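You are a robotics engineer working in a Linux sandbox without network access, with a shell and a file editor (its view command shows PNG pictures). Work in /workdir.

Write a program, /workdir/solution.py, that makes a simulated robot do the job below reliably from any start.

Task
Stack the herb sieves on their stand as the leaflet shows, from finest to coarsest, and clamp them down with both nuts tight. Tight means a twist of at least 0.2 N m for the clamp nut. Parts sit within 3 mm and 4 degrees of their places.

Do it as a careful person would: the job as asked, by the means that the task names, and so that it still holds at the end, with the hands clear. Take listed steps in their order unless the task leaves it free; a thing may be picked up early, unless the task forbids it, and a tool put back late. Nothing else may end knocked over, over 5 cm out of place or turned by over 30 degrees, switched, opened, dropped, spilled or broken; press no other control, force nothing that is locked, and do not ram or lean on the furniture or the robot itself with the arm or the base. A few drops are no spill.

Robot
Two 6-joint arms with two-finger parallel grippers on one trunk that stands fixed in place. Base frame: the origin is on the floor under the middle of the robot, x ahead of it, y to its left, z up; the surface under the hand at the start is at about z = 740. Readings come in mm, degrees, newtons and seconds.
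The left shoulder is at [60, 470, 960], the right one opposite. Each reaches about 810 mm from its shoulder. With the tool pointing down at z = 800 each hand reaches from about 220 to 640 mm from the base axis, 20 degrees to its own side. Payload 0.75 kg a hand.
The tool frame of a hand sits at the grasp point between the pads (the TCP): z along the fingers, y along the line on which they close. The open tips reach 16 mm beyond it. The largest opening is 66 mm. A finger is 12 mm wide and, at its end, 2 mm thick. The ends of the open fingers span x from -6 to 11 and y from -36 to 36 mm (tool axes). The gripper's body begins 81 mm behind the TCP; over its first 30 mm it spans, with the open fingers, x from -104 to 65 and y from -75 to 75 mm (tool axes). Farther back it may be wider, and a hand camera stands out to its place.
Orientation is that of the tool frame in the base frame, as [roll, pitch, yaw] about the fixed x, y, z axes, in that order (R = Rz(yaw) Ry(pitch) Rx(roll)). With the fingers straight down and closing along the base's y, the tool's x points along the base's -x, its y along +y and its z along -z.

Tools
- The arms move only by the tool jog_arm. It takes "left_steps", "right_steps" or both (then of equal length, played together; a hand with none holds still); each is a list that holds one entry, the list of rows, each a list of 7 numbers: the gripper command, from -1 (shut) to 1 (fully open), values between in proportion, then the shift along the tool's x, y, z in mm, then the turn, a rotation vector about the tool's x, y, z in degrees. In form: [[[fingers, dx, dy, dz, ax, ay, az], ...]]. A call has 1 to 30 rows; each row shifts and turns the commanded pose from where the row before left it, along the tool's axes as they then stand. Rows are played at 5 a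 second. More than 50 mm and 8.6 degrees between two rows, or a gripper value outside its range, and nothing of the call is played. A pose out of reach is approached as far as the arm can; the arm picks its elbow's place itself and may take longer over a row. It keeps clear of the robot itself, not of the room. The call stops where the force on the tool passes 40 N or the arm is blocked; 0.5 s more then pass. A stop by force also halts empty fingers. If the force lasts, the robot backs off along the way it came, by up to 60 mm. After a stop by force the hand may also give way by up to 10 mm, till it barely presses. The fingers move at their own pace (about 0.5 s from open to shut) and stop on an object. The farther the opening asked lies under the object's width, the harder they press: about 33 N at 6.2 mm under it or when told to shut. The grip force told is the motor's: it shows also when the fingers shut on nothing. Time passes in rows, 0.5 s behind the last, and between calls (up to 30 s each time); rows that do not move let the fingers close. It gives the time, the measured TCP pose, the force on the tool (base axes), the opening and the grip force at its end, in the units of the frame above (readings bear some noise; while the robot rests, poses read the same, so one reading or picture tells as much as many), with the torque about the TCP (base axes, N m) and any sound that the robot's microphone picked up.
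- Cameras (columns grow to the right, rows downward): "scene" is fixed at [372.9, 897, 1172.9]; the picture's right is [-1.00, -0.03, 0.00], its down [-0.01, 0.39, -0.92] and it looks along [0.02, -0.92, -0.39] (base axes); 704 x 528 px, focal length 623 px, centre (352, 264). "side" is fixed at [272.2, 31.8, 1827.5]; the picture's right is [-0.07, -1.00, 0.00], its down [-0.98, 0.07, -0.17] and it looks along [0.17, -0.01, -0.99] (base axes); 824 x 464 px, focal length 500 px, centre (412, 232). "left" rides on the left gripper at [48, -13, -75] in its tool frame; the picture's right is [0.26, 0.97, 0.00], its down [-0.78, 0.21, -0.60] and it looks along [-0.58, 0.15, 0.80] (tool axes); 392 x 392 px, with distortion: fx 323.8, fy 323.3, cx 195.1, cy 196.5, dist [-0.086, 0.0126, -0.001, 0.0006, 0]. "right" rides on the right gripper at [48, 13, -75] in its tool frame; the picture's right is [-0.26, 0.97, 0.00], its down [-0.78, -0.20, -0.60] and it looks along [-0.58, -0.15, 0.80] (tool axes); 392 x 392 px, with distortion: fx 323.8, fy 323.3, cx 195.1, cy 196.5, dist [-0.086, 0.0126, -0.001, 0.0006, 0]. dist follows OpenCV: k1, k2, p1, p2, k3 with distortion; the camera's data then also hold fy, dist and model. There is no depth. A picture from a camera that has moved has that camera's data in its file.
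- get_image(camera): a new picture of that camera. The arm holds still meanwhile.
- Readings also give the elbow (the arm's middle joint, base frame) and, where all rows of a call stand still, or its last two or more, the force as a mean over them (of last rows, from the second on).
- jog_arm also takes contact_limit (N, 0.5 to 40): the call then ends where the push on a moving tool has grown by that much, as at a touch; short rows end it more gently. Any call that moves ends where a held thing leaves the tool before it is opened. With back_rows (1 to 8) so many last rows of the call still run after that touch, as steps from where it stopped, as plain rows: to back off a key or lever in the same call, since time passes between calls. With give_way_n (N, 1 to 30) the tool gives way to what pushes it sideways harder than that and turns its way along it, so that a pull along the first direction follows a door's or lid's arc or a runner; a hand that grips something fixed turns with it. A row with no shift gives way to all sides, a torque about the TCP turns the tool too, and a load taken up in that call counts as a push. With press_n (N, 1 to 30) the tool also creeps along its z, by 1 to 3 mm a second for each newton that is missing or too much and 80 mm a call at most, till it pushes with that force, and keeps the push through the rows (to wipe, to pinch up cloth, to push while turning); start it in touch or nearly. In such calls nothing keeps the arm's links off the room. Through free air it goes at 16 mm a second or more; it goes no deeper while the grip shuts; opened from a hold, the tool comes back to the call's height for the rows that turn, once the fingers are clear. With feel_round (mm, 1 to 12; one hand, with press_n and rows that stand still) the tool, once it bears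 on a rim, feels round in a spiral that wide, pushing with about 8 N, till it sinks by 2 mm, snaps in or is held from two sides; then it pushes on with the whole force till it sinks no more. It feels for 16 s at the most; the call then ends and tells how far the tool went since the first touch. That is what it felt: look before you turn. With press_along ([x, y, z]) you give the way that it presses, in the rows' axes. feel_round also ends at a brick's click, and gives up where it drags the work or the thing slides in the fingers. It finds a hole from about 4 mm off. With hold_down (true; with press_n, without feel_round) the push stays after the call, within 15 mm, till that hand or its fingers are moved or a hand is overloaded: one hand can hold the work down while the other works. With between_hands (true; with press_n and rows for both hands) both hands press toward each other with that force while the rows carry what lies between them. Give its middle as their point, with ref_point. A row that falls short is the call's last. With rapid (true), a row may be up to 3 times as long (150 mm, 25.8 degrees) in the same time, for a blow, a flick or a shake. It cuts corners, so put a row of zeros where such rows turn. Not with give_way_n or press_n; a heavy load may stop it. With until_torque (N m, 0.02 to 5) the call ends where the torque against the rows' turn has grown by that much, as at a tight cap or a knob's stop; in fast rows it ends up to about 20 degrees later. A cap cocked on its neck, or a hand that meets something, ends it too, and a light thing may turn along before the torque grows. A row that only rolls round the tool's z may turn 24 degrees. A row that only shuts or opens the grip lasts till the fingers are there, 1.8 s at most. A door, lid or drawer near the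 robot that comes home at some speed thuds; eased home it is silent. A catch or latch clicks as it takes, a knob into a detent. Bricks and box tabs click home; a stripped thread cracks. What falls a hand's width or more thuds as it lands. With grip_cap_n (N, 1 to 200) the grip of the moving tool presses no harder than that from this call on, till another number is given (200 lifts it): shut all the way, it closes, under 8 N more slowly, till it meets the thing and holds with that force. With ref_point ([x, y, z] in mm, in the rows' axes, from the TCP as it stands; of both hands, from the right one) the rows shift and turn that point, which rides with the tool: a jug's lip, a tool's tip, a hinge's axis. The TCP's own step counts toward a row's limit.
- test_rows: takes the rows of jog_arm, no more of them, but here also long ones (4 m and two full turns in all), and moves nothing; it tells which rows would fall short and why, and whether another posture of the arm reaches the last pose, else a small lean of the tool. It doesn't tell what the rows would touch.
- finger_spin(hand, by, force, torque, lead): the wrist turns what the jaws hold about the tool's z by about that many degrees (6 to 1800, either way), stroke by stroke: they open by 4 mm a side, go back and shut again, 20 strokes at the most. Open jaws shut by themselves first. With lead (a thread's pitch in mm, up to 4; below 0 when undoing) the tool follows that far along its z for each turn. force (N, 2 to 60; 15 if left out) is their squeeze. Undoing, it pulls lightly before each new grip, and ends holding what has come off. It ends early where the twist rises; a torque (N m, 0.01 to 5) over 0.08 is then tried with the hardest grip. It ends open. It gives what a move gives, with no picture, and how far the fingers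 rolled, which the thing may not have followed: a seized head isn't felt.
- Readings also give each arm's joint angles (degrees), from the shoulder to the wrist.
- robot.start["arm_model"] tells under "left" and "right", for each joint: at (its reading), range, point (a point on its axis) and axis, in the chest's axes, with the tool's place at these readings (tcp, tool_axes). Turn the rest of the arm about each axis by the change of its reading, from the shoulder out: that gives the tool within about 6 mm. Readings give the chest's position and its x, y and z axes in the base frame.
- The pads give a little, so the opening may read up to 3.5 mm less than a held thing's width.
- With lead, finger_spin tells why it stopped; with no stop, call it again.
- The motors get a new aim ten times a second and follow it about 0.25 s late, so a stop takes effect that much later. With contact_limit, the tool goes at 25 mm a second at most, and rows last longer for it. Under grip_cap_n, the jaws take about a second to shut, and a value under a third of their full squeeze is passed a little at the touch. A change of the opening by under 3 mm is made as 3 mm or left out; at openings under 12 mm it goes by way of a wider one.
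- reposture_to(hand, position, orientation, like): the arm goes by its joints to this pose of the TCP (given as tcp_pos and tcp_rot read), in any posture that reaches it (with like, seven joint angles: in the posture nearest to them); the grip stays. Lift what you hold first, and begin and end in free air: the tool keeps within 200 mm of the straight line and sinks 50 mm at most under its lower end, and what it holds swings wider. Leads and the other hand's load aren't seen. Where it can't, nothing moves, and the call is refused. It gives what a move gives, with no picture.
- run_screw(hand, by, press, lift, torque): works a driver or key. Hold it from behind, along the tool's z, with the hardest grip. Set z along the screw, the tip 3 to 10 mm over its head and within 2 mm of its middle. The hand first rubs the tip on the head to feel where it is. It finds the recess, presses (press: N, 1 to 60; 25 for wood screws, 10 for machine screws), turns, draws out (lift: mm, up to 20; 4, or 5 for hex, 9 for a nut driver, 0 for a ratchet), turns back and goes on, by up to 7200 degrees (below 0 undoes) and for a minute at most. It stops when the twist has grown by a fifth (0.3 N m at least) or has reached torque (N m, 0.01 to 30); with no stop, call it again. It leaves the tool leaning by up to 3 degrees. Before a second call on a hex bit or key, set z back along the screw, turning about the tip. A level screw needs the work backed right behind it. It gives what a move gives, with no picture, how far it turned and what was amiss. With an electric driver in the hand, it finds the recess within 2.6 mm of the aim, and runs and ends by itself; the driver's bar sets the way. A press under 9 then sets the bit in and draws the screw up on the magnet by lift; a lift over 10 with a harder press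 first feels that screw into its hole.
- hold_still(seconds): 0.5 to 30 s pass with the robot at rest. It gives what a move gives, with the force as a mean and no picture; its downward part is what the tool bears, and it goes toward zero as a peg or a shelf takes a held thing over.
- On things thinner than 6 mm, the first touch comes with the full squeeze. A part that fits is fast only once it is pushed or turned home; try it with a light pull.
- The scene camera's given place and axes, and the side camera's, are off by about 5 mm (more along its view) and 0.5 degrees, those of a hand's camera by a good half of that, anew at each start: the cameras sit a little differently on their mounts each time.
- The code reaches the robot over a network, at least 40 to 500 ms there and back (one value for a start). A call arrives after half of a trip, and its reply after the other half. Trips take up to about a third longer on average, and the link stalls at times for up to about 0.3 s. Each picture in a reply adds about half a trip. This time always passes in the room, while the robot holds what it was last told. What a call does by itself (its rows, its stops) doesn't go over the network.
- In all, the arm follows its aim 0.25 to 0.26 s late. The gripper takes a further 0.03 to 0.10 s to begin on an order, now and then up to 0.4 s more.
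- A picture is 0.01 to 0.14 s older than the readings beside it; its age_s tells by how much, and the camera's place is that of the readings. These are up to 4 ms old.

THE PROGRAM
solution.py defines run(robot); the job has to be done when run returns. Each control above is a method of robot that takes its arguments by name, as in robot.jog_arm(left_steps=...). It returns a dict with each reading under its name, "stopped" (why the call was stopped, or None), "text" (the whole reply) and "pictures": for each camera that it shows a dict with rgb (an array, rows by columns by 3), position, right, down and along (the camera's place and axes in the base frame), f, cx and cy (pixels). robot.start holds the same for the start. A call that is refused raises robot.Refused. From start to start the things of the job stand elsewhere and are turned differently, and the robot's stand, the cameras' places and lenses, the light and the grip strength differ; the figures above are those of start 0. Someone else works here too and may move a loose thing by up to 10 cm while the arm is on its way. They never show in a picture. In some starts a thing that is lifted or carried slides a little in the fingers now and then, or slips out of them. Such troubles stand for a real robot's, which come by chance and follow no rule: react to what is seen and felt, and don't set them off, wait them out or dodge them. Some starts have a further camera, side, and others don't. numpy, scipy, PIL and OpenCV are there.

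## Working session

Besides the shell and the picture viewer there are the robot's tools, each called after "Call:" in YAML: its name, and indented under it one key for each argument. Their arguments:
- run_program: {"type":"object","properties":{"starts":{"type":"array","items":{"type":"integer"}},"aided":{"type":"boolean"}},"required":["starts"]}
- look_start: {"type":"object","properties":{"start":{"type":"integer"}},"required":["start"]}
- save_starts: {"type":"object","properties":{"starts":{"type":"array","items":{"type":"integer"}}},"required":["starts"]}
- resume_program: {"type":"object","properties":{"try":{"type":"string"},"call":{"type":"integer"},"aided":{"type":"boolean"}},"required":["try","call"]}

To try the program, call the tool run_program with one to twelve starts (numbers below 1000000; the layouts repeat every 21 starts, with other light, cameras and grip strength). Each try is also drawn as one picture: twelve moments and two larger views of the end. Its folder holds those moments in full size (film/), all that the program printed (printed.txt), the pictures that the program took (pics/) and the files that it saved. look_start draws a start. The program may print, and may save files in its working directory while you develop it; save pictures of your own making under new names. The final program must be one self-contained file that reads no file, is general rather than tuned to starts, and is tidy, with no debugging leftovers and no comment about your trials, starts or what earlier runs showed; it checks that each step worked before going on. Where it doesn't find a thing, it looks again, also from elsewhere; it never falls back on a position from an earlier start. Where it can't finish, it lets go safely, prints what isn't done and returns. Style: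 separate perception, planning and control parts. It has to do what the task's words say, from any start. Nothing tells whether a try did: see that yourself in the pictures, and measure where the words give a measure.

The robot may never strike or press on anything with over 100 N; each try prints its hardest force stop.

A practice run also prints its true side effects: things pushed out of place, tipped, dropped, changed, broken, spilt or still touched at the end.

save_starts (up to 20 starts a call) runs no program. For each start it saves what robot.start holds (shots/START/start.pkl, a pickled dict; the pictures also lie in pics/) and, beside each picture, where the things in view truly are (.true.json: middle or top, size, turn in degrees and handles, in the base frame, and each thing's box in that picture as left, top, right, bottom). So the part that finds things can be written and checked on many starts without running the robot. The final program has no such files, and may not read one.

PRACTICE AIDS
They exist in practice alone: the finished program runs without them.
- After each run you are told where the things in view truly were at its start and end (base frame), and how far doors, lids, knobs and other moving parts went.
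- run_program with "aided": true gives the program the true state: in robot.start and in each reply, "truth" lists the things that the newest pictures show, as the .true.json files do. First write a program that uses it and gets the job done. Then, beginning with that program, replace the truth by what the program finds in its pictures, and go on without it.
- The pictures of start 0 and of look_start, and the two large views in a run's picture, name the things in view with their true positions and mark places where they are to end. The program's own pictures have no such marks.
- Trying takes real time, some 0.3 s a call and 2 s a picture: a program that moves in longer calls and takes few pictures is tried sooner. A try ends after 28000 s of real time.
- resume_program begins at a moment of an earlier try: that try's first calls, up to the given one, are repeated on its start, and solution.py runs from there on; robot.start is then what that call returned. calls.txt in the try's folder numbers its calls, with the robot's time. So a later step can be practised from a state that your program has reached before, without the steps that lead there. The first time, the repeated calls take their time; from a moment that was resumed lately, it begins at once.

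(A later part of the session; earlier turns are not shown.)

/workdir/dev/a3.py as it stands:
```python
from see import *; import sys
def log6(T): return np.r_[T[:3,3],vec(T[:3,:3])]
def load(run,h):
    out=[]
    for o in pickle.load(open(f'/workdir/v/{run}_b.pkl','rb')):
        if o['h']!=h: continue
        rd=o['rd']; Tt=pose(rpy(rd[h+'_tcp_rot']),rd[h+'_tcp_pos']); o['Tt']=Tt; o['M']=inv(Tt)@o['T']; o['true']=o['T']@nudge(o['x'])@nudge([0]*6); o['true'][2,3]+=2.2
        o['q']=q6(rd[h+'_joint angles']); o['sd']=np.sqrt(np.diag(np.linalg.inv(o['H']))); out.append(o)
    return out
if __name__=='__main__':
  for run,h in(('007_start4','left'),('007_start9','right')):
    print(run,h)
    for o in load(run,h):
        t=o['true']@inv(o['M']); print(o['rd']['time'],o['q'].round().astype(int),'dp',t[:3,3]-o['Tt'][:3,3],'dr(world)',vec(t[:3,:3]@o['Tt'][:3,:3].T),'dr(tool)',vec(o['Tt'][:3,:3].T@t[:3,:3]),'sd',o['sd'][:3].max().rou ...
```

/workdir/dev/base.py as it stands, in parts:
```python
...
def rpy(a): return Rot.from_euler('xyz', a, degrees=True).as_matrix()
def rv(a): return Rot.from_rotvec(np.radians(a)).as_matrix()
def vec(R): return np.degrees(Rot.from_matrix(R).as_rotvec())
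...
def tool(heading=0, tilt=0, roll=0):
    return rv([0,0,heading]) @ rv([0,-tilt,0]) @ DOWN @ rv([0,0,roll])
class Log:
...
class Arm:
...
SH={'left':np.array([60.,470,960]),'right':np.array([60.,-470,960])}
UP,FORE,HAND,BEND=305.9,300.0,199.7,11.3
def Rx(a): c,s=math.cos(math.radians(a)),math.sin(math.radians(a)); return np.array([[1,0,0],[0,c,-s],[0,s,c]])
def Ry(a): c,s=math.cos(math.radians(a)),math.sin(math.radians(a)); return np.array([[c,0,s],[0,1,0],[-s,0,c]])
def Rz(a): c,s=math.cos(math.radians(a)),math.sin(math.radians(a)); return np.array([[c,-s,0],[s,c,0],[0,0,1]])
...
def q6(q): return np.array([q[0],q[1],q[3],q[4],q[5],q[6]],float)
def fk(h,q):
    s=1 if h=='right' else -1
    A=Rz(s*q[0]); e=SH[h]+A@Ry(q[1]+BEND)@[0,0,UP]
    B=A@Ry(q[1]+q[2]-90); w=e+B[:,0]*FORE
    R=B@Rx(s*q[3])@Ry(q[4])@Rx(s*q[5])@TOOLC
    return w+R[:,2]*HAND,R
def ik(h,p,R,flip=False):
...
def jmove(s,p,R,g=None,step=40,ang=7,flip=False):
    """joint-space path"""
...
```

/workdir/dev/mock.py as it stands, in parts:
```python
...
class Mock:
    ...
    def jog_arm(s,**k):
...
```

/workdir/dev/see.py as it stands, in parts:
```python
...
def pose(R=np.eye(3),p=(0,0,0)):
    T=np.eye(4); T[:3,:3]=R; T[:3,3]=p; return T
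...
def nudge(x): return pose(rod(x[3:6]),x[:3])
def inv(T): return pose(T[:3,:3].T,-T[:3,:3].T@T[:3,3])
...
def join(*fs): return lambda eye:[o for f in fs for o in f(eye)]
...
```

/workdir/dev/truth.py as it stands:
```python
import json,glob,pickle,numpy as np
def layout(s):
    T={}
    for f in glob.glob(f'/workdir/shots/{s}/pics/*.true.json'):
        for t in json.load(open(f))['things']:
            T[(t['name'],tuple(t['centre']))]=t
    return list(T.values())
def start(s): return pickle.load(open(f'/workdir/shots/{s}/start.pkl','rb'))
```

```bash
cd /workdir && cat > dev/a4.py <<'E'
from a3 import *
from scipy.optimize import least_squares
def axes(h,q):
    s=1 if h=='right' else -1
    A=Rz(s*q[0]); e=SH[h]+A@Ry(q[1]+BEND)@[0,0,UP]; B=A@Ry(q[1]+q[2]-90); w=e+B[:,0]*FORE; C=B@Rx(s*q[3]); Dd=C@Ry(q[4])
    return [(SH[h],s*A[:,2]),(SH[h],A[:,1]),(e,A[:,1]),(w,s*B[:,0]),(w,C[:,1]),(w,s*Dd[:,0])],e,w,Dd[:,0]
def torque(h,q):
    ax,e,w,z=axes(h,q); M=[((SH[h]+e)/2,.8,2),((e+w)/2,.7,3),(w+z*80,.9,6)]
    return np.array([sum(np.dot(np.cross(c-p,[0,0,-9.81*m]),a)/1000 for c,m,k in M if j<k) for j,(p,a) in enumerate(ax)])
def T_(h,q): p,R=fk(h,q); return pose(R,p)
def model(h,o,x):
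    q=o['q']; d=x[:6]+x[12:18]*o['tau']+x[18:24]*o['dirn']+x[30:36]*np.radians(q-[40,30,70,0,60,0])
    B=pose(p=SH[h]); B=B@nudge(x[24:30])@inv(B)
    return B@T_(h,q+d)@inv(T_(h,q))@o['Tt']@o['M']@nudge(x[6:12])
SIG=dict(off=(0,[4]*6),mount=(6,[3,3,3,.4,.4,.4]),sag=(12,[0,.5,.5,1,1,0]),back=(18,[.3]*6),base=(24,[3,3,3,.5,.5,.5]),scale=(30,[1]*6))
def solve(h,O,use):
    sig=np.zeros(36)+1e-4
    for k in use: sig[SIG[k][0]:][:6]=np.array(SIG[k][1])+1e-4
    def res(z,raw=False):
        x=z*sig; r=[]
        for o in O:
            e=log6(inv(o['true'])@model(h,o,x)); r.append(e if raw else o['L']@e)
        return np.array(r) if raw else np.r_[np.concatenate(r),z]
    s=least_squares(res,np.zeros(36),loss='soft_l1',max_nfev=25); return s.x*sig,res(s.x,True),s.cost
if __name__=='__main__':
 for run in('007_start4','007_start9','007_start11','007_start2'):
  log=pickle.load(open(f'/workdir/runs/{run}/log.pkl','rb'))
  for h in('left','right'):
    O=[o for o in load(run,h) if o['sd'][:3].max()<1.2 and not o['rd']['stopped'] and np.linalg.norm(o['rd'][h+'_contact_force'])<25]
    if len(O)<9: continue
    hist=[(o['time'],q6(o[h+'_joint angles'])) for n,k,o in log if 'left_tcp_pos' in o]
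    for o in O:
        o['tau']=torque(h,o['q']); o['L']=np.linalg.cholesky(np.linalg.inv(np.linalg.inv(o['H'])*4+np.diag([.3,.3,.3,.05,.05,.05])**2)).T; b=np.zeros(6); last=hist[0][1]
        for t,q in hist:
            if t<=o['rd']['time']: b=np.clip(b+(q-last)/.3,-1,1); last=q
        o['dirn']=b
    print(run,h,len(O))
    np.set_printoptions(precision=2)
    for use in(['off','mount'],['off','mount','sag'],['off','mount','back'],['off','mount','base'],['off','mount','scale'],list(SIG)):
        x,r,c=solve(h,O,use); print('  ',use[2:],'cost %.0f'%c,'med',np.median(np.abs(r),0),*([x[SIG[k][0]:][:6] for k in use[-1:]] if len(use)>2 else [x[:6],x[6:12]]))
E
cd dev && time python3 a4.py
```

```text
007_start4 left 13
   [] cost 379 med [3.   4.63 1.77 0.19 0.3  0.26] [ 1.38 -2.02  3.78 -1.02 -7.34 -0.76] [-3.42 -0.15 -4.14  0.18  0.44  0.39]
   ['sag'] cost 367 med [1.79 2.68 0.7  0.17 0.16 0.17] [ 0.    0.1  -0.48  1.26 -1.43  0.  ]
   ['back'] cost 369 med [3.03 5.05 1.47 0.19 0.26 0.16] [ 0.05 -0.   -0.12  0.12 -0.06 -0.12]
   ['base'] cost 270 med [0.78 1.3  0.83 0.24 0.12 0.07] [-20.18  -1.27  -2.16  -0.12   0.09  -0.  ]
   ['scale'] cost 342 med [1.97 1.38 1.2  0.16 0.3  0.13] [0.98 0.83 0.86 1.85 0.86 0.61]
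   ['sag', 'back', 'base', 'scale'] cost 301 med [1.17 2.69 0.61 0.12 0.13 0.05] [ 0.34 -0.04  0.4   0.23  0.1   0.29]
007_start4 right 16
   [] cost 132 med [1.17 0.61 1.39 0.19 0.21 0.14] [-1.19 -0.03 -0.2   2.68  1.96  4.27] [-5.17  2.3   4.84 -0.09 -0.03  0.07]
   ['sag'] cost 130 med [1.26 0.7  1.18 0.16 0.21 0.12] [ 0.   -0.01 -0.06 -0.16 -0.03  0.  ]
   ['back'] cost 129 med [0.88 0.57 1.11 0.19 0.15 0.18] [ 0.02  0.01  0.02 -0.06  0.   -0.02]
   ['base'] cost 71 med [0.92 0.9  0.5  0.1  0.23 0.1 ] [ 8.19 -3.23  1.45  0.08  0.22 -0.01]
   ['scale'] cost 117 med [0.97 0.35 1.02 0.19 0.15 0.12] [-0.34 -0.31 -0.11 -0.36 -0.   -0.29]
   ['sag', 'back', 'base', 'scale'] cost 50 med [1.36 0.76 0.48 0.1  0.18 0.05] [-0.21  0.11 -0.05 -0.2  -0.08 -0.11]
007_start9 left 21
   [] cost 69 med [1.49 0.46 0.57 0.05 0.18 0.06] [-0.32 -0.08 -0.01  0.73  0.37  1.3 ] [-1.67 -2.78 -6.47 -0.01 -0.07 -0.05]
   ['sag'] cost 64 med [1.44 0.47 0.49 0.06 0.19 0.08] [ 0.    0.02 -0.15  0.06 -0.2   0.  ]
   ['back'] cost 67 med [1.43 0.46 0.53 0.05 0.17 0.07] [-0.    0.04  0.02 -0.01 -0.01 -0.02]
   ['base'] cost 56 med [1.02 0.44 0.57 0.04 0.18 0.06] [ 1.93 -0.29  2.41  0.19  0.22  0.  ]
   ['scale'] cost 59 med [1.46 0.57 0.36 0.06 0.19 0.08] [ 0.    0.3   0.27 -0.11  0.15 -0.08]
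   ['sag', 'back', 'base', 'scale'] cost 49 med [0.98 0.48 0.47 0.05 0.15 0.05] [0.06 0.02 0.11 0.02 0.06 0.  ]
007_start9 right 24
   [] cost 115 med [0.94 0.65 0.27 0.07 0.06 0.05] [-0.01 -0.45  0.76  0.61 -1.69 -1.5 ] [ 1.78 -0.24  3.95 -0.44  0.06  0.01]
   ['sag'] cost 92 med [0.75 0.45 0.42 0.1  0.08 0.06] [ 0.    0.05 -0.04 -0.01 -0.47  0.  ]
   ['back'] cost 101 med [0.79 0.86 0.3  0.1  0.05 0.05] [ 0.02  0.03 -0.07 -0.04 -0.02 -0.  ]
   ['base'] cost 47 med [0.37 0.38 0.45 0.07 0.07 0.04] [-3.74 -1.63  2.   -0.02 -0.01 -0.  ]
   ['scale'] cost 63 med [0.69 0.59 0.42 0.13 0.09 0.08] [ 0.31  0.09 -0.2  -0.17 -0.03  0.06]
   ['sag', 'back', 'base', 'scale'] cost 44 med [0.37 0.39 0.41 0.06 0.06 0.05] [-0.   -0.17 -0.11 -0.03 -0.   -0.02]
007_start11 left 15
   [] cost 194 med [1.96 0.93 1.07 0.08 0.14 0.1 ] [ 0.86  0.39 -0.39 -3.75  1.01 -1.02] [0.49 0.27 0.88 0.59 0.01 0.01]
   ['sag'] cost 175 med [1.73 0.78 0.36 0.1  0.14 0.06] [ 0.    0.05 -0.39 -0.44  0.08 -0.  ]
   ['back'] cost 190 med [1.9  0.86 0.93 0.12 0.15 0.06] [-0.04  0.01  0.05 -0.   -0.   -0.03]
   ['base'] cost 160 med [0.51 0.55 0.44 0.1  0.04 0.03] [ 3.88 -2.14  1.82  0.26  0.1  -0.02]
   ['scale'] cost 168 med [1.68 0.6  0.42 0.13 0.12 0.05] [-0.22  0.44  0.37  0.25  0.11 -0.02]
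   ['sag', 'back', 'base', 'scale'] cost 155 med [0.52 0.62 0.29 0.07 0.07 0.03] [0.06 0.99 0.28 0.21 0.27 0.02]
007_start11 right 17
   [] cost 63 med [0.71 0.8  0.3  0.11 0.07 0.04] [ 1.48  0.05 -0.25 -3.35 -0.81  1.02] [ 0.95 -1.9  -1.64 -0.    0.12  0.02]
   ['sag'] cost 61 med [0.67 0.89 0.32 0.12 0.07 0.04] [ 0.    0.02 -0.11 -0.01  0.16  0.  ]
   ['back'] cost 60 med [0.4  1.09 0.35 0.16 0.06 0.05] [ 0.03  0.02 -0.   -0.01 -0.03  0.01]
   ['base'] cost 27 med [0.38 0.44 0.52 0.07 0.07 0.03] [-3.45  1.79  0.68 -0.11  0.38  0.02]
   ['scale'] cost 60 med [0.74 0.97 0.32 0.13 0.04 0.04] [ 0.03 -0.05 -0.12 -0.23 -0.14 -0.03]
   ['sag', 'back', 'base', 'scale'] cost 23 med [0.2  0.44 0.59 0.07 0.05 0.03] [-0.07  0.   -0.1  -0.22 -0.09 -0.03]
007_start2 left 9
   [] cost 14 med [0.36 0.68 0.32 0.12 0.06 0.1 ] [ 0.19 -0.05  0.18 -0.12 -0.82 -4.95] [-3.27 -0.15 -2.64 -0.4  -0.17 -0.  ]
   ['sag'] cost 13 med [0.37 0.51 0.36 0.09 0.07 0.11] [ 0.    0.01 -0.1   0.28 -0.14  0.  ]
   ['back'] cost 13 med [0.22 0.66 0.29 0.13 0.06 0.1 ] [ 0.02  0.05  0.05 -0.01  0.04  0.01]
   ['base'] cost 12 med [0.38 0.51 0.38 0.12 0.05 0.06] [-1.51 -0.02 -1.03 -0.09 -0.2  -0.  ]
   ['scale'] cost 12 med [0.26 0.63 0.37 0.1  0.06 0.08] [ 0.1   0.13  0.07 -0.29  0.05 -0.04]
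   ['sag', 'back', 'base', 'scale'] cost 8 med [0.21 0.39 0.21 0.06 0.03 0.04] [ 0.29  0.01 -0.2  -0.29 -0.02  0.02]
007_start2 right 11
   [] cost 102 med [2.57 2.59 2.79 0.34 0.37 0.17] [-1.43 -0.51 -0.33  1.67  4.17 -3.25] [-2.8   1.85  2.04  0.54 -0.08 -0.02]
   ['sag'] cost 92 med [1.78 2.35 2.8  0.42 0.32 0.13] [-0.   -0.    0.18 -0.7   0.78 -0.  ]
   ['back'] cost 100 med [2.68 2.48 2.59 0.37 0.31 0.22] [-0.05  0.07  0.1   0.02  0.01 -0.03]
   ['base'] cost 37 med [1.49 0.96 0.83 0.2  0.3  0.08] [12.75 -3.46  2.75  0.57 -0.15 -0.01]
   ['scale'] cost 94 med [2.43 2.45 2.71 0.29 0.37 0.22] [-0.24 -0.16 -0.41  0.18 -0.35 -0.04]
   ['sag', 'back', 'base', 'scale'] cost 31 med [1.51 0.81 0.72 0.13 0.24 0.03] [ 0.25 -0.32  0.01 -0.13 -0.34 -0.04]
real	2m47.605s
user	2m45.194s
sys	0m0.227s
```

```bash
cd /workdir && python3 - <<'E'
import re
s=open('dev/a4.py').read()
s=s.replace("base=(24,[3,3,3,.5,.5,.5])","base=(24,[30,30,30,0,0,0]),brot=(24,[30,30,30,1,1,1])")
s=s.replace("    s=least_squares(res,np.zeros(36),loss='soft_l1',max_nfev=25); return s.x*sig,res(s.x,True),s.cost",
"""    z=np.zeros(36); act=np.flatnonzero(sig>1e-3)
    for it in range(3):
        r=res(z); J=np.array([(res(z+d)-r)/.01 for d in np.eye(36)[act]*.01]).T; d=np.zeros(len(act))
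        for k in range(8):
            w=1/(1+((r+J@d)/3)**2) if k or it else np.ones(len(r)); w[-36:]=1; d=-np.linalg.solve(J.T@(J*w[:,None]),J.T@(w*r))
        z[act]+=d
    return z*sig,res(z,True),4.5*np.log1p((res(z)/3)**2).sum()""")
s=s.replace("for use in(['off','mount'],['off','mount','sag'],['off','mount','back'],['off','mount','base'],['off','mount','scale'],list(SIG)):","for use in[['off','mount','base']+e for e in([],['sag'],['back'],['brot'],['scale'])]:")
s=s.replace("use[2:],","use[3:],").replace("len(use)>2 else [x[:6],x[6:12]]","len(use)>3 else [x[:6],x[6:12],x[24:27]]")
open('dev/a4.py','w').write(s)
E
cd dev && time python3 a4.py
```

```text
007_start4 left 13
   [] cost 197 med [1.22 1.28 0.75 0.29 0.21 0.07] [ 0.41  0.38 -0.72 -1.13 -5.41 -1.79] [ 1.71  1.93 -2.44  0.29  0.22  0.17] [-19.28  -0.01  -2.27]
   ['sag'] cost 188 med [0.99 1.24 0.33 0.26 0.19 0.07] [ 0.    0.08 -0.61  0.36  0.23  0.  ]
   ['back'] cost 182 med [1.19 0.43 0.3  0.1  0.15 0.09] [ 0.02 -0.   -0.13 -0.12 -0.09 -0.02]
   ['brot'] cost 196 med [1.05 0.99 0.92 0.28 0.19 0.07] [-20.41  -0.1   -1.12  -0.14   0.06  -0.01]
   ['scale'] cost 187 med [0.59 1.18 0.43 0.21 0.16 0.07] [-0.48  0.11  0.13 -0.29  0.12 -0.12]
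007_start4 right 16
   [] cost 98 med [1.06 0.54 0.69 0.14 0.2  0.11] [-0.74 -0.17  0.35  2.84  1.72  4.54] [-2.01 -0.29  4.26 -0.39 -0.01  0.09] [ 8.34 -2.86  1.85]
   ['sag'] cost 86 med [1.05 0.82 0.56 0.12 0.17 0.08] [ 0.   -0.   -0.08  0.84  0.24  0.  ]
   ['back'] cost 78 med [1.36 0.8  0.64 0.16 0.18 0.09] [-0.01 -0.01 -0.   -0.14 -0.02  0.01]
   ['brot'] cost 91 med [0.99 0.94 0.55 0.11 0.23 0.1 ] [ 8.24 -3.21  1.86  0.07  0.23 -0.05]
   ['scale'] cost 80 med [1.15 0.5  0.8  0.11 0.16 0.07] [-0.25 -0.15 -0.02 -0.25 -0.11 -0.11]
007_start9 left 21
   [] cost 75 med [1.11 0.35 0.48 0.04 0.19 0.09] [-0.19 -0.02  0.11  0.76  0.31  1.45] [-1.43 -4.05 -6.18 -0.07 -0.08 -0.05] [1.6  0.14 2.4 ]
   ['sag'] cost 70 med [1.07 0.38 0.45 0.04 0.18 0.07] [ 0.    0.02 -0.16  0.29  0.14  0.  ]
   ['back'] cost 71 med [1.01 0.36 0.53 0.03 0.18 0.05] [ 0.    0.02 -0.   -0.02 -0.02 -0.03]
   ['brot'] cost 72 med [1.   0.47 0.59 0.04 0.18 0.07] [ 1.94 -0.35  2.62  0.24  0.26  0.  ]
   ['scale'] cost 69 med [1.15 0.33 0.42 0.04 0.2  0.06] [ 0.04  0.21  0.2  -0.08  0.09 -0.02]
007_start9 right 24
   [] cost 57 med [0.4  0.39 0.45 0.06 0.07 0.05] [-0.09 -0.    0.3   0.62 -1.73 -1.54] [ 2.33  0.52  5.53 -0.38  0.08 -0.03] [-3.75 -1.69  2.08]
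   ['sag'] cost 54 med [0.51 0.47 0.39 0.07 0.06 0.04] [ 0.    0.   -0.07  0.2  -0.2   0.  ]
   ['back'] cost 55 med [0.34 0.45 0.5  0.07 0.07 0.04] [-0.    0.01 -0.01 -0.01 -0.01 -0.02]
   ['brot'] cost 57 med [0.38 0.38 0.46 0.07 0.07 0.04] [-3.79 -1.63  2.03 -0.02 -0.02 -0.01]
   ['scale'] cost 55 med [0.43 0.43 0.43 0.06 0.07 0.04] [-0.04  0.01  0.05 -0.12  0.05 -0.04]
007_start11 left 15
   [] cost 128 med [0.53 0.74 0.52 0.1  0.07 0.02] [ 1.02  0.21 -0.   -3.61  1.03 -0.85] [ 0.44 -1.83 -0.14  0.48 -0.01 -0.01] [ 3.59 -1.7   1.66]
   ['sag'] cost 124 med [0.37 0.66 0.34 0.08 0.08 0.03] [ 0.    0.04 -0.1   0.13  0.07  0.  ]
   ['back'] cost 126 med [0.55 0.76 0.51 0.1  0.07 0.02] [-0.01 -0.    0.   -0.01  0.01 -0.03]
   ['brot'] cost 124 med [0.5  0.67 0.45 0.11 0.05 0.03] [ 3.85 -2.19  1.71  0.29  0.12 -0.05]
   ['scale'] cost 122 med [0.6  0.59 0.37 0.07 0.1  0.03] [ 0.    0.24  0.11 -0.06  0.06 -0.02]
007_start11 right 17
   [] cost 44 med [0.52 0.49 0.62 0.12 0.05 0.04] [ 1.14  0.32 -0.48 -3.37 -0.92  0.64] [-0.44 -1.29 -1.4   0.03  0.13  0.11] [-4.44  1.49  0.93]
   ['sag'] cost 41 med [0.58 0.53 0.58 0.13 0.06 0.06] [ 0.    0.   -0.05  0.28  0.11  0.  ]
   ['back'] cost 41 med [0.47 0.51 0.57 0.11 0.05 0.05] [ 0.    0.01  0.01 -0.03 -0.01  0.01]
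   ['brot'] cost 32 med [0.38 0.47 0.51 0.07 0.07 0.03] [-3.43  1.85  0.85 -0.13  0.41  0.06]
   ['scale'] cost 38 med [0.38 0.61 0.52 0.1  0.04 0.05] [-0.1  -0.06  0.01 -0.14 -0.03 -0.02]
007_start2 left 9
   [] cost 15 med [0.34 0.56 0.45 0.13 0.06 0.1 ] [ 0.11 -0.08  0.08 -0.12 -0.73 -5.04] [-2.87  0.5  -2.83 -0.37 -0.17  0.02] [-1.18  0.02 -1.38]
   ['sag'] cost 15 med [0.33 0.46 0.43 0.1  0.06 0.11] [ 0.    0.01 -0.08  0.14 -0.1   0.  ]
   ['back'] cost 13 med [0.18 0.47 0.43 0.12 0.06 0.09] [0.02 0.06 0.08 0.01 0.05 0.  ]
   ['brot'] cost 14 med [0.27 0.51 0.44 0.14 0.04 0.06] [-1.68  0.16 -1.6  -0.18 -0.27 -0.01]
   ['scale'] cost 13 med [0.3  0.52 0.37 0.13 0.06 0.07] [ 0.19  0.14 -0.03 -0.23 -0.01 -0.04]
007_start2 right 11
   [] cost 58 med [1.48 1.33 0.5  0.24 0.26 0.12] [-0.47 -0.19  0.12  1.89  3.84 -2.27] [ 0.25 -1.31 -0.25 -0.05  0.05  0.01] [12.4  -2.22  3.33]
   ['sag'] cost 48 med [1.51 0.74 0.49 0.23 0.26 0.09] [ 0.    0.08 -0.35 -0.14  0.11  0.  ]
   ['back'] cost 57 med [1.4  1.2  0.61 0.23 0.26 0.1 ] [ 0.    0.   -0.01 -0.05 -0.02  0.01]
   ['brot'] cost 42 med [1.56 1.07 1.08 0.21 0.29 0.07] [13.17 -3.91  2.9   0.69 -0.22 -0.01]
   ['scale'] cost 53 med [1.56 0.87 0.67 0.26 0.25 0.09] [ 0.05  0.62  0.31 -0.07  0.11 -0.02]
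real	0m16.817s
user	0m14.442s
sys	0m0.191s
```

```bash
cd /workdir && cat > dev/a5.py <<'E'
from a4 import *
np.set_printoptions(precision=2)
def hist(run,h):
    log=pickle.load(open(f'/workdir/runs/{run}/log.pkl','rb')); o=log[0][2]; p=np.array(o[h+'_tcp_pos']); R=rpy(o[h+'_tcp_rot']); out=[]; ql=ik(h,p,R); d=np.zeros(6)
    for n,k,o in log:
        if n=='jog_arm' and h+'_steps' in k:
            if o['stopped'] or 'out of reach' in o['text']: break
            for r in k[h+'_steps'][0]:
                p=p+R@r[1:4]; R=R@rv(r[4:]); q=ik(h,p,R); d=np.clip(d+(q-ql)/2,-1,1); ql=q
            qm=ik(h,o[h+'_tcp_pos'],rpy(o[h+'_tcp_rot']))
            if qm is not None and qm[4]>12: out.append((q,qm,d.copy(),q6(o[h+'_joint angles']),torque(h,qm)))
    return [np.array(a) for a in zip(*out)]
if __name__=='__main__':
  for run in('007_start4','007_start9','007_start11','007_start2'):
    for h in('left','right'):
        H=hist(run,h)
        if not H or len(H[0])<12: continue
        q,qm,d,qr,tau=H; print(run,h,len(q),'ik-read',np.median(qm-qr,0))
        for j in range(6):
            m=np.abs(d[:,j])>.99; A=np.c_[np.ones(len(q)),d[:,j],tau[:,j],d[:,j]*np.abs(tau[:,j])][m]; e=(q-qm)[m,j]; c=np.linalg.solve(A.T@A+np.diag([0,0,.1,.1]),A.T@e)
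            print('   j',j,'c,dir,tau,dir|tau|',c,'rms %.2f'%(e-A@c).std(),'tau',np.percentile(tau[:,j],[10,90]))
E
cd dev && python3 a5.py
```

```text
007_start4 right 37 ik-read [ 0.   -0.08  0.11 -0.   -0.08  0.07]
   j 0 c,dir,tau,dir|tau| [ 0.06 -0.2   0.    0.  ] rms 0.36 tau [0. 0.]
   j 1 c,dir,tau,dir|tau| [ 0.77  0.9  -0.05 -0.06] rms 0.27 tau [3.09 8.14]
   j 2 c,dir,tau,dir|tau| [ 2.83 -2.25 -1.14  0.75] rms 0.38 tau [2.6  3.61]
   j 3 c,dir,tau,dir|tau| [-0.    0.17  1.33 -0.7 ] rms 0.40 tau [-0.07  0.25]
   j 4 c,dir,tau,dir|tau| [ 0.25  0.33 -0.5   0.22] rms 0.33 tau [-0.21  0.27]
   j 5 c,dir,tau,dir|tau| [-0.21 -0.05  0.   -0.  ] rms 0.63 tau [-0.  0.]
007_start9 right 37 ik-read [ 0.01 -0.1   0.12  0.   -0.08  0.06]
   j 0 c,dir,tau,dir|tau| [ 0.09 -0.09  0.    0.  ] rms 0.20 tau [0. 0.]
   j 1 c,dir,tau,dir|tau| [ 1.84  2.09 -0.3  -0.16] rms 0.23 tau [3.36 8.59]
   j 2 c,dir,tau,dir|tau| [-0.75  1.98  0.25 -0.49] rms 0.53 tau [3.03 3.67]
   j 3 c,dir,tau,dir|tau| [-0.54  0.14  0.94  1.18] rms 0.58 tau [-0.2  0.1]
   j 4 c,dir,tau,dir|tau| [-0.18  0.11  0.19 -0.43] rms 0.40 tau [-0.04  0.2 ]
   j 5 c,dir,tau,dir|tau| [ 0.38  0.24 -0.   -0.  ] rms 0.48 tau [-0.  0.]
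007_start11 right 31 ik-read [-0.01 -0.09  0.14 -0.   -0.06  0.04]
   j 0 c,dir,tau,dir|tau| [0.12 0.05 0.   0.  ] rms 0.24 tau [0. 0.]
   j 1 c,dir,tau,dir|tau| [ 0.25  0.96 -0.15 -0.03] rms 0.16 tau [3.71 8.27]
   j 2 c,dir,tau,dir|tau| [-1.78  2.52  0.57 -0.66] rms 0.27 tau [3.22 3.65]
   j 3 c,dir,tau,dir|tau| [-0.21  0.4   2.35 -1.99] rms 0.33 tau [-0.13  0.11]
   j 4 c,dir,tau,dir|tau| [ 0.21  0.17 -0.06  1.26] rms 0.29 tau [-0.17  0.11]
   j 5 c,dir,tau,dir|tau| [ 0.33  0.08 -0.   -0.  ] rms 0.36 tau [-0.  0.]
007_start2 right 37 ik-read [-0.01 -0.08  0.13 -0.01 -0.05  0.07]
   j 0 c,dir,tau,dir|tau| [0.27 0.08 0.   0.  ] rms 0.28 tau [0. 0.]
   j 1 c,dir,tau,dir|tau| [ 1.29  1.59 -0.29 -0.12] rms 0.34 tau [2.46 8.69]
   j 2 c,dir,tau,dir|tau| [-1.02  1.24  0.5  -0.33] rms 0.81 tau [3.06 3.67]
   j 3 c,dir,tau,dir|tau| [-0.49  0.29  1.02 -0.5 ] rms 0.38 tau [-0.11  0.17]
   j 4 c,dir,tau,dir|tau| [-0.45  0.04 -0.7   1.25] rms 0.52 tau [-0.26  0.15]
   j 5 c,dir,tau,dir|tau| [0.3  0.28 0.   0.  ] rms 0.34 tau [-0.  0.]
```

```bash
cd /workdir && cat > dev/e6.py <<'E'
def run(robot):
    r=Log(robot); A={h:Arm(r,h) for h in('left','right')}; out=[]
    def rows(a,Q):
        o=[]
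        for q in Q:
            p,R=fk(a.h,q); o.append([float(x) for x in [a.g,*(a.R.T@(p-a.p)),*vec(a.R.T@R)]]); a.p,a.R=p,R
        return o
    def both(tag,D):
        o=r.jog_arm(**{h+'_steps':[rows(A[h],[q0[h]+d for d in D])] for h in A})
        out.append((tag,D[-1],{h:(ik(h,o[h+'_tcp_pos'],rpy(o[h+'_tcp_rot']))-q0[h],o[h+'_contact_force']) for h in A},o['time']))
    try:
        A['left'].jmove([560,330,1000],tool(-15,35)); A['right'].jmove([400,-330,1000],tool(20,0))
        q0={h:ik(h,A[h].p,A[h].R) for h in A}
        s=np.array([.1,.25,.25,.2,.2,.2])
        for k in list(range(1,11))+list(range(9,-11,-1))+list(range(-9,11)): both('sweep',[s*k])
        for k in range(3): both('wait',[s*10])
        for amp,n in((10,6),(10,10),(6,8),(10,16)):
            for sg in(1,-1):
                both('away',[s*10*sg]); both('dither%d/%d'%(amp,n),[-sg*s*amp*(1-i/n)*(-1)**i for i in range(n+1)])
        for sg in(1,-1,1,-1):
            both('away',[s*10*sg]); both('away',[s*20*sg]); both('slow',[s*sg*k for k in(14,8,4,2,1,0)])
    finally:
        pickle.dump(out,open('out.pkl','wb'))
E
cat dev/base.py dev/e6.py > solution.py && python3 dev/mock.py 0
```

```text
Traceback (most recent call last):
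  File "/workdir/dev/mock.py", line 25, in <module>
    runpy.run_path('/workdir/solution.py')['run'](Mock(int(sys.argv[1])))
    ~~~~~~~~~~~~~~~~~~~~~~~~~~~~~~~~~~~~~~~~~~~~~^^^^^^^^^^^^^^^^^^^^^^^^
  File "/workdir/solution.py", line 145, in run
    both('away',[s*10*sg]); both('dither%d/%d'%(amp,n),[-sg*s*amp*(1-i/n)*(-1)**i for i in range(n+1)])
                            ~~~~^^^^^^^^^^^^^^^^^^^^^^^^^^^^^^^^^^^^^^^^^^^^^^^^^^^^^^^^^^^^^^^^^^^^^^^
  File "/workdir/solution.py", line 135, in both
    o=r.jog_arm(**{h+'_steps':[rows(A[h],[q0[h]+d for d in D])] for h in A})
  File "/workdir/solution.py", line 16, in g
    t=time.time(); o=f(**k); s.log.append((n,k,o)); return o
                     ~^^^^^
  File "/workdir/dev/mock.py", line 15, in jog_arm
    assert np.linalg.norm(r[1:4])<=50 and (np.linalg.norm(r[4:])<=8.6 or (r[4]==r[5]==0 and abs(r[6])<=24)) and abs(r[0])<=1,r
           ^^^^^^^^^^^^^^^^^^^^^^^^^^^^^^^^^^^^^^^^^^^^^^^^^^^^^^^^^^^^^^^^^^^^^^^^^^^^^^^^^^^^^^^^^^^^^^^^^^^^^^^^^^^^^^^^^
AssertionError: [1.0, -68.49930421498998, 21.401301355860014, -65.14141802622078, -3.4923297077363267, -14.057030646562357, 5.331120902513834]
```

Call:
run_program:
  starts: [0,2,4]

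```text
start 0: the program crashed; ended at 51 s after 57 calls; force stops 0; side effects: none; picture: runs/010_start0/film.png
truly, at the start (base frame, mm): catch pan middle [496.0, -302.0, 753.0], turned 66.0 degrees; green sieve middle [645.0, 239.0, 753.0], turned 104.0 degrees; red sieve middle [387.0, 265.0, 753.0], turned 95.0 degrees; blue sieve middle [617.0, -189.0, 753.0], turned -161.0 degrees; yellow sieve middle [562.0, 388.0, 753.0], turned -147.0 degrees; purple sieve middle [579.0, 124.0, 753.0], turned -97.0 degrees; orange sieve middle [500.0, -180.0, 753.0], turned -90.0 degrees; sieve lid middle [386.0, -121.0, 753.0], turned 40.0 degrees; clamp bar middle [383.0, 93.0, 755.0], turned -170.0 degrees; clamp nut middle [506.0, 255.0, 749.0], turned -75.0 degrees; clamp nut middle [542.0, -394.0, 749.0], turned -166.0 degrees; sieve stand middle [570.0, -20.0, 847.0], turned -90.0 degrees
truly, at the end (base frame, mm): catch pan middle [496.0, -302.0, 753.0], turned 66.0 degrees; green sieve middle [645.0, 239.0, 753.0], turned 104.0 degrees; red sieve middle [387.0, 265.0, 753.0], turned 95.0 degrees; blue sieve middle [617.0, -189.0, 753.0], turned -161.0 degrees; yellow sieve middle [562.0, 388.0, 753.0], turned -147.0 degrees; purple sieve middle [579.0, 124.0, 753.0], turned -97.0 degrees; orange sieve middle [500.0, -180.0, 753.0], turned -90.0 degrees; sieve lid middle [386.0, -121.0, 753.0], turned 40.0 degrees; clamp bar middle [383.0, 93.0, 755.0], turned -170.0 degrees; clamp nut middle [506.0, 255.0, 749.0], turned -75.0 degrees; clamp nut middle [542.0, -394.0, 749.0], turned -166.0 degrees; sieve stand middle [570.0, -20.0, 847.0], turned -90.0 degrees
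J left t 2.5 cmd [ 560.  330. 1000.] err [-0.8 -2.5 -8.8] rot [-0.3  1.4  0.2] F [12.4, -3.4, 0.3] T [-0.04, 0.26, 0.01] open 65.9 q [16.0, 11.9, 0.0, 94.3, -0.3, 40.1, 1.6]  []
J right t 4.3 cmd [ 400. -330. 1000.] err [ 2.2  1.4 -2.5] rot [ 0.1  0.6 -0.4] F [10.8, 4.5, 1.5] T [-0.16, 0.22, -0.01] open 65.9 q [22.2, 3.5, 0.0, 97.8, 0.3, 79.3, 2.6]  []
Traceback (most recent call last):
  File "solution.py", line 145, in run
    both('away',[s*10*sg]); both('dither%d/%d'%(amp,n),[-sg*s*amp*(1-i/n)*(-1)**i for i in range(n+1)])
                            ~~~~^^^^^^^^^^^^^^^^^^^^^^^^^^^^^^^^^^^^^^^^^^^^^^^^^^^^^^^^^^^^^^^^^^^^^^^
  File "solution.py", line 135, in both
    o=r.jog_arm(**{h+'_steps':[rows(A[h],[q0[h]+d for d in D])] for h in A})
  File "solution.py", line 16, in g
    t=time.time(); o=f(**k); s.log.append((n,k,o)); return o
                     ~^^^^^
Refused: row 1 steps farther than a row can; nothing moved

start 2: the program crashed; ended at 52 s after 57 calls; force stops 0; side effects: none; picture: runs/010_start2/film.png
truly, at the start (base frame, mm): catch pan middle [324.0, -124.0, 753.0], turned -150.0 degrees; green sieve middle [320.0, 238.0, 753.0], turned 168.0 degrees; red sieve middle [412.0, 426.0, 753.0], turned 42.0 degrees; blue sieve middle [434.0, -393.0, 753.0], turned 66.0 degrees; yellow sieve middle [641.0, 330.0, 753.0], turned -109.0 degrees; purple sieve middle [674.0, 194.0, 753.0], turned -169.0 degrees; orange sieve middle [321.0, 56.0, 753.0], turned 58.0 degrees; sieve lid middle [591.0, -227.0, 753.0], turned 108.0 degrees; clamp bar middle [420.0, 71.0, 755.0], turned -88.0 degrees; clamp nut middle [523.0, 320.0, 749.0], turned -60.0 degrees; clamp nut middle [610.0, 84.0, 749.0], turned 88.0 degrees; sieve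 stand middle [520.0, 80.0, 847.0], turned -90.0 degrees
truly, at the end (base frame, mm): catch pan middle [324.0, -124.0, 753.0], turned -150.0 degrees; green sieve middle [320.0, 238.0, 753.0], turned 168.0 degrees; red sieve middle [412.0, 426.0, 753.0], turned 42.0 degrees; blue sieve middle [434.0, -393.0, 753.0], turned 66.0 degrees; yellow sieve middle [641.0, 330.0, 753.0], turned -109.0 degrees; purple sieve middle [674.0, 194.0, 753.0], turned -169.0 degrees; orange sieve middle [321.0, 56.0, 753.0], turned 58.0 degrees; sieve lid middle [591.0, -227.0, 753.0], turned 108.0 degrees; clamp bar middle [420.0, 71.0, 755.0], turned -88.0 degrees; clamp nut middle [523.0, 320.0, 749.0], turned -60.0 degrees; clamp nut middle [610.0, 84.0, 749.0], turned 88.0 degrees; sieve stand middle [520.0, 80.0, 847.0], turned -90.0 degrees
J left t 1.9 cmd [ 560.  330. 1000.] err [-0.7 -3.   5.1] rot [-0.3 -0.   0.4] F [1.5, -0.5, 3.8] T [-0.03, 0.15, 0.04] open 65.9 q [16.2, 10.7, 0.0, 93.8, -1.1, 40.5, 2.3]  []
J right t 4.1 cmd [ 400. -330. 1000.] err [-0.1  1.8 -2.4] rot [ 0.3  0.6 -0.3] F [11.3, 4.9, 2.1] T [-0.2, 0.26, 0.0] open 65.9 q [22.4, 3.1, 0.0, 98.2, 0.5, 79.1, 2.6]  []
Traceback (most recent call last):
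  File "solution.py", line 145, in run
    both('away',[s*10*sg]); both('dither%d/%d'%(amp,n),[-sg*s*amp*(1-i/n)*(-1)**i for i in range(n+1)])
                            ~~~~^^^^^^^^^^^^^^^^^^^^^^^^^^^^^^^^^^^^^^^^^^^^^^^^^^^^^^^^^^^^^^^^^^^^^^^
  File "solution.py", line 135, in both
    o=r.jog_arm(**{h+'_steps':[rows(A[h],[q0[h]+d for d in D])] for h in A})
  File "solution.py", line 16, in g
    t=time.time(); o=f(**k); s.log.append((n,k,o)); return o
                     ~^^^^^
Refused: row 1 steps farther than a row can; nothing moved

start 4: the program crashed; ended at 45 s after 57 calls; force stops 0; side effects: none; picture: runs/010_start4/film.png
truly, at the start (base frame, mm): catch pan middle [392.0, -332.0, 753.0], turned 104.0 degrees; green sieve middle [328.0, 108.0, 753.0], turned 91.0 degrees; red sieve middle [472.0, 303.0, 753.0], turned 167.0 degrees; blue sieve middle [659.0, -319.0, 753.0], turned 37.0 degrees; yellow sieve middle [566.0, 466.0, 753.0], turned -156.0 degrees; purple sieve middle [697.0, 203.0, 753.0], turned 13.0 degrees; orange sieve middle [385.0, -181.0, 753.0], turned 7.0 degrees; sieve lid middle [609.0, -167.0, 753.0], turned 68.0 degrees; clamp bar middle [377.0, -43.0, 755.0], turned 139.0 degrees; clamp nut middle [558.0, 245.0, 749.0], turned 82.0 degrees; clamp nut middle [527.0, -324.0, 749.0], turned -99.0 degrees; sieve stand middle [570.0, 30.0, 847.0], turned -90.0 degrees
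truly, at the end (base frame, mm): catch pan middle [392.0, -332.0, 753.0], turned 104.0 degrees; green sieve middle [328.0, 108.0, 753.0], turned 91.0 degrees; red sieve middle [472.0, 303.0, 753.0], turned 167.0 degrees; blue sieve middle [659.0, -319.0, 753.0], turned 37.0 degrees; yellow sieve middle [566.0, 466.0, 753.0], turned -156.0 degrees; purple sieve middle [697.0, 203.0, 753.0], turned 13.0 degrees; orange sieve middle [385.0, -181.0, 753.0], turned 7.0 degrees; sieve lid middle [609.0, -167.0, 753.0], turned 68.0 degrees; clamp bar middle [377.0, -43.0, 755.0], turned 139.0 degrees; clamp nut middle [558.0, 245.0, 749.0], turned 82.0 degrees; clamp nut middle [527.0, -324.0, 749.0], turned -99.0 degrees; sieve stand middle [570.0, 30.0, 847.0], turned -90.0 degrees
J left t 2.0 cmd [ 560.  330. 1000.] err [-0.4  0.5 -7.7] rot [-0.3  1.4  0.1] F [12.2, -4.1, 0.1] T [0.03, 0.26, 0.01] open 66.0 q [15.6, 11.8, 0.0, 94.2, 0.3, 40.4, 0.7]  []
J right t 3.4 cmd [ 400. -330. 1000.] err [ 1.4 -1.2 -3.7] rot [-0.   0.6 -0.3] F [10.8, 3.8, 1.7] T [-0.1, 0.2, 0.02] open 66.0 q [22.0, 3.3, 0.0, 98.2, 0.2, 79.1, 2.2]  []
Traceback (most recent call last):
  File "solution.py", line 145, in run
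    both('away',[s*10*sg]); both('dither%d/%d'%(amp,n),[-sg*s*amp*(1-i/n)*(-1)**i for i in range(n+1)])
                            ~~~~^^^^^^^^^^^^^^^^^^^^^^^^^^^^^^^^^^^^^^^^^^^^^^^^^^^^^^^^^^^^^^^^^^^^^^^
  File "solution.py", line 135, in both
    o=r.jog_arm(**{h+'_steps':[rows(A[h],[q0[h]+d for d in D])] for h in A})
  File "solution.py", line 16, in g
    t=time.time(); o=f(**k); s.log.append((n,k,o)); return o
                     ~^^^^^
Refused: row 1 steps farther than a row can; nothing moved
```

```bash
cd /workdir && python3 - <<'E'
import pickle,numpy as np
np.set_printoptions(precision=2,suppress=True,linewidth=220)
for s in(0,2,4):
  o=pickle.load(open(f'runs/010_start{s}/out.pkl','rb'))
  for h in('left','right') if s==0 else ('left',):
    D=np.array([x[1] for x in o]); M=np.array([x[2][h][0] for x in o]); print(s,h)
    for j in (range(6) if s==0 and h=='left' else range(3)): print(j,' '.join('%d'%round(100*v) for v in (D-M)[:,j]))
E
```

```text
0 left
0 -11 1 14 22 29 25 35 17 22 30 24 13 2 3 1 -5 3 11 2 -4 5 -8 -5 14 9 0 -11 -10 -12 17 23 35 39 30 38 32 33 41 43 40 45 42 43 25 28 33 17 24 35 39 30 29 30 29
1 -67 -45 -16 12 34 34 43 50 42 47 22 -3 -30 -56 -80 -104 -128 -129 -113 -111 -107 -110 -116 -114 -100 -119 -104 -105 -122 -132 -103 -78 -51 -28 -3 20 37 23 45 17 32 32 42 53 26 32 40 17 35 40 23 23 19 19
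2 -11 14 -6 12 15 16 -9 5 -5 2 -52 -64 -72 -60 -72 -39 -13 -38 -68 -76 -79 -85 -63 -72 -87 -66 -65 -73 -50 -26 11 25 40 19 37 35 17 41 3 29 26 24 6 2 25 12 12 34 -1 3 8 3 12 7
3 -52 -79 -101 -77 -110 -91 -114 -77 -63 -85 -108 -51 -72 -128 -112 -85 -94 -73 -98 -76 -112 -85 -71 -104 -67 -78 -47 -56 -36 -105 -94 -81 -65 -57 -130 -100 -113 -97 -121 -109 -128 -97 -109 -78 -49 -90 -75 -84 -109 -100 -88 -88 -88 -88
4 11 23 55 41 19 -1 17 18 -1 10 16 -20 -8 -34 -11 -31 -56 -30 4 -1 7 -4 -31 -3 8 -3 -18 -18 -22 -25 8 8 -4 2 -3 6 17 -14 12 -35 4 -34 5 20 5 14 31 2 31 16 8 12 -2 3
5 -10 31 77 41 54 51 76 21 19 40 62 1 45 62 50 17 49 40 35 20 45 20 1 32 26 15 -23 -13 -38 24 32 52 57 50 80 73 57 71 94 84 96 79 108 28 23 49 24 49 76 51 42 41 41 41
0 right
0 24 32 46 40 38 25 29 41 34 26 13 4 -3 1 6 7 -3 16 8 -5 3 4 -6 9 2 13 19 31 18 33 46 44 46 29 19 30 35 25 37 47 51 35 46 39 40 13 21 29 37 34 35 33 33 33
1 -56 -32 -3 21 44 60 38 64 77 50 21 -10 -33 -56 -59 -54 -81 -66 -89 -104 -97 -82 -91 -84 -93 -69 -87 -74 -73 -62 -37 -8 16 36 40 50 57 65 39 42 45 47 64 48 42 50 32 48 63 53 49 50 50 51
2 64 27 34 18 31 10 25 18 -7 12 -14 -30 -42 -50 -77 -68 -36 -42 -41 -35 -56 -61 -55 -76 -56 -69 -67 -68 -78 -89 -51 -30 -4 3 25 19 18 6 15 20 23 26 6 24 32 39 44 21 5 -2 -3 -6 -7 -11
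2 left
0 -29 -17 -8 -2 9 6 15 27 13 28 5 -2 -13 -19 -29 -34 -25 -25 -18 -26 -18 -26 -16 -14 -22 -27 -25 -11 -25 -27 -13 -2 5 16 27 19 25 20 28 28 21 23 17 17 33 16 0 8 21 4 5 3 3 2
1 27 30 27 28 8 18 7 24 0 21 -16 -40 -70 -93 -115 -133 -129 -133 -129 -145 -150 -139 -117 -141 -135 -134 -128 -143 -136 -140 -118 -88 -63 -41 -12 11 29 18 34 15 -4 0 14 -4 5 11 3 13 7 24 21 19 19 20
2 44 41 35 23 42 39 57 37 48 47 16 -9 -21 -23 11 -12 -28 -22 -18 -10 -5 -18 -46 -22 -27 -15 -33 -28 -30 -29 11 29 34 39 45 30 36 39 9 35 28 52 56 67 74 69 81 44 62 37 37 41 36 32
4 left
0 34 42 27 38 45 35 33 30 26 32 17 11 1 -10 2 4 -5 -14 0 4 10 18 12 2 -9 -5 4 -4 -5 3 14 25 34 39 31 31 28 24 17 28 26 16 16 24 22 30 40 12 20 1 3 5 4 -1
1 -54 -23 -1 19 42 49 39 37 30 27 0 -24 -52 -77 -106 -127 -132 -132 -125 -110 -114 -125 -131 -123 -144 -121 -126 -107 -112 -119 -86 -56 -30 -3 27 41 31 45 26 37 14 26 13 34 24 34 22 24 23 20 13 10 11 13
2 13 14 39 58 21 16 27 21 15 19 -7 -28 -21 -5 -21 -23 -7 -10 -34 -43 -33 -14 -9 -30 6 -9 -17 -41 -42 -20 5 -8 18 22 -3 -7 1 9 34 15 15 10 21 1 12 24 36 31 51 73 71 74 69 62
```

```bash
cd /workdir && python3 - <<'E'
s=open('dev/e6.py').read()
a=s.index("        s=np.array("); b=s.index("    finally")
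s=s[:a]+"""        s=np.array([.03,.04,.05,.08,.08,.08])
        both('pre',[-s*20,-s*40]); both('pre',[-s*k for k in(30,20,10,5,0)])
        for k in range(1,36): both('sweep',[s*k])
        for k in range(3): both('wait',[s*35])
        for j in(0,1,2):
            for k in range(1,13): both('one%d'%j,[s*(35+12*(np.arange(6)<j)+k*(np.arange(6)==j))])
        s=np.array([.4,1.,.7,.8,.8,.8])
        for n in(6,10,16):
            for sg in(1,-1,1,-1):
                both('away',[s*sg,s*sg*1.5]); both('dither%d'%n,[s*sg*.3]+[-sg*s*(1-i/n)*(-1)**i for i in range(n+1)])
"""+s[b:]
s=s.replace("both('away',[s*sg,s*sg*1.5])","both('away',[s*sg*.7,s*sg*1.5])")
open('dev/e6.py','w').write(s)
E
cat dev/base.py dev/e6.py > solution.py && python3 dev/mock.py 0
```

```text
dry run ok
```

Call:
run_program:
  starts: [0]

```text
start 0: the program ran to its end; ended at 122 s after 102 calls; force stops 0; side effects: none; picture: runs/011_start0/film.png
truly, at the start (base frame, mm): catch pan middle [496.0, -302.0, 753.0], turned 66.0 degrees; green sieve middle [645.0, 239.0, 753.0], turned 104.0 degrees; red sieve middle [387.0, 265.0, 753.0], turned 95.0 degrees; blue sieve middle [617.0, -189.0, 753.0], turned -161.0 degrees; yellow sieve middle [562.0, 388.0, 753.0], turned -147.0 degrees; purple sieve middle [579.0, 124.0, 753.0], turned -97.0 degrees; orange sieve middle [500.0, -180.0, 753.0], turned -90.0 degrees; sieve lid middle [386.0, -121.0, 753.0], turned 40.0 degrees; clamp bar middle [383.0, 93.0, 755.0], turned -170.0 degrees; clamp nut middle [506.0, 255.0, 749.0], turned -75.0 degrees; clamp nut middle [542.0, -394.0, 749.0], turned -166.0 degrees; sieve stand middle [570.0, -20.0, 847.0], turned -90.0 degrees
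truly, at the end (base frame, mm): catch pan middle [496.0, -302.0, 753.0], turned 66.0 degrees; green sieve middle [645.0, 239.0, 753.0], turned 104.0 degrees; red sieve middle [387.0, 265.0, 753.0], turned 95.0 degrees; blue sieve middle [617.0, -189.0, 753.0], turned -161.0 degrees; yellow sieve middle [562.0, 388.0, 753.0], turned -147.0 degrees; purple sieve middle [579.0, 124.0, 753.0], turned -97.0 degrees; orange sieve middle [500.0, -180.0, 753.0], turned -90.0 degrees; sieve lid middle [386.0, -121.0, 753.0], turned 40.0 degrees; clamp bar middle [383.0, 93.0, 755.0], turned -170.0 degrees; clamp nut middle [506.0, 255.0, 749.0], turned -75.0 degrees; clamp nut middle [542.0, -394.0, 749.0], turned -166.0 degrees; sieve stand middle [570.0, -20.0, 847.0], turned -90.0 degrees
J left t 2.5 cmd [ 560.  330. 1000.] err [-0.5 -2.3 -8.9] rot [-0.4  1.4  0.2] F [14.2, -4.3, 0.5] T [0.1, 0.2, -0.04] open 65.9 q [15.9, 12.0, 0.0, 94.2, -0.1, 40.1, 1.4]  []
J right t 4.3 cmd [ 400. -330. 1000.] err [ 2.2  1.2 -2.5] rot [ 0.1  0.6 -0.4] F [11.5, 5.5, 1.6] T [-0.16, 0.22, -0.02] open 65.9 q [22.2, 3.5, 0.0, 97.8, 0.3, 79.3, 2.6]  []
```

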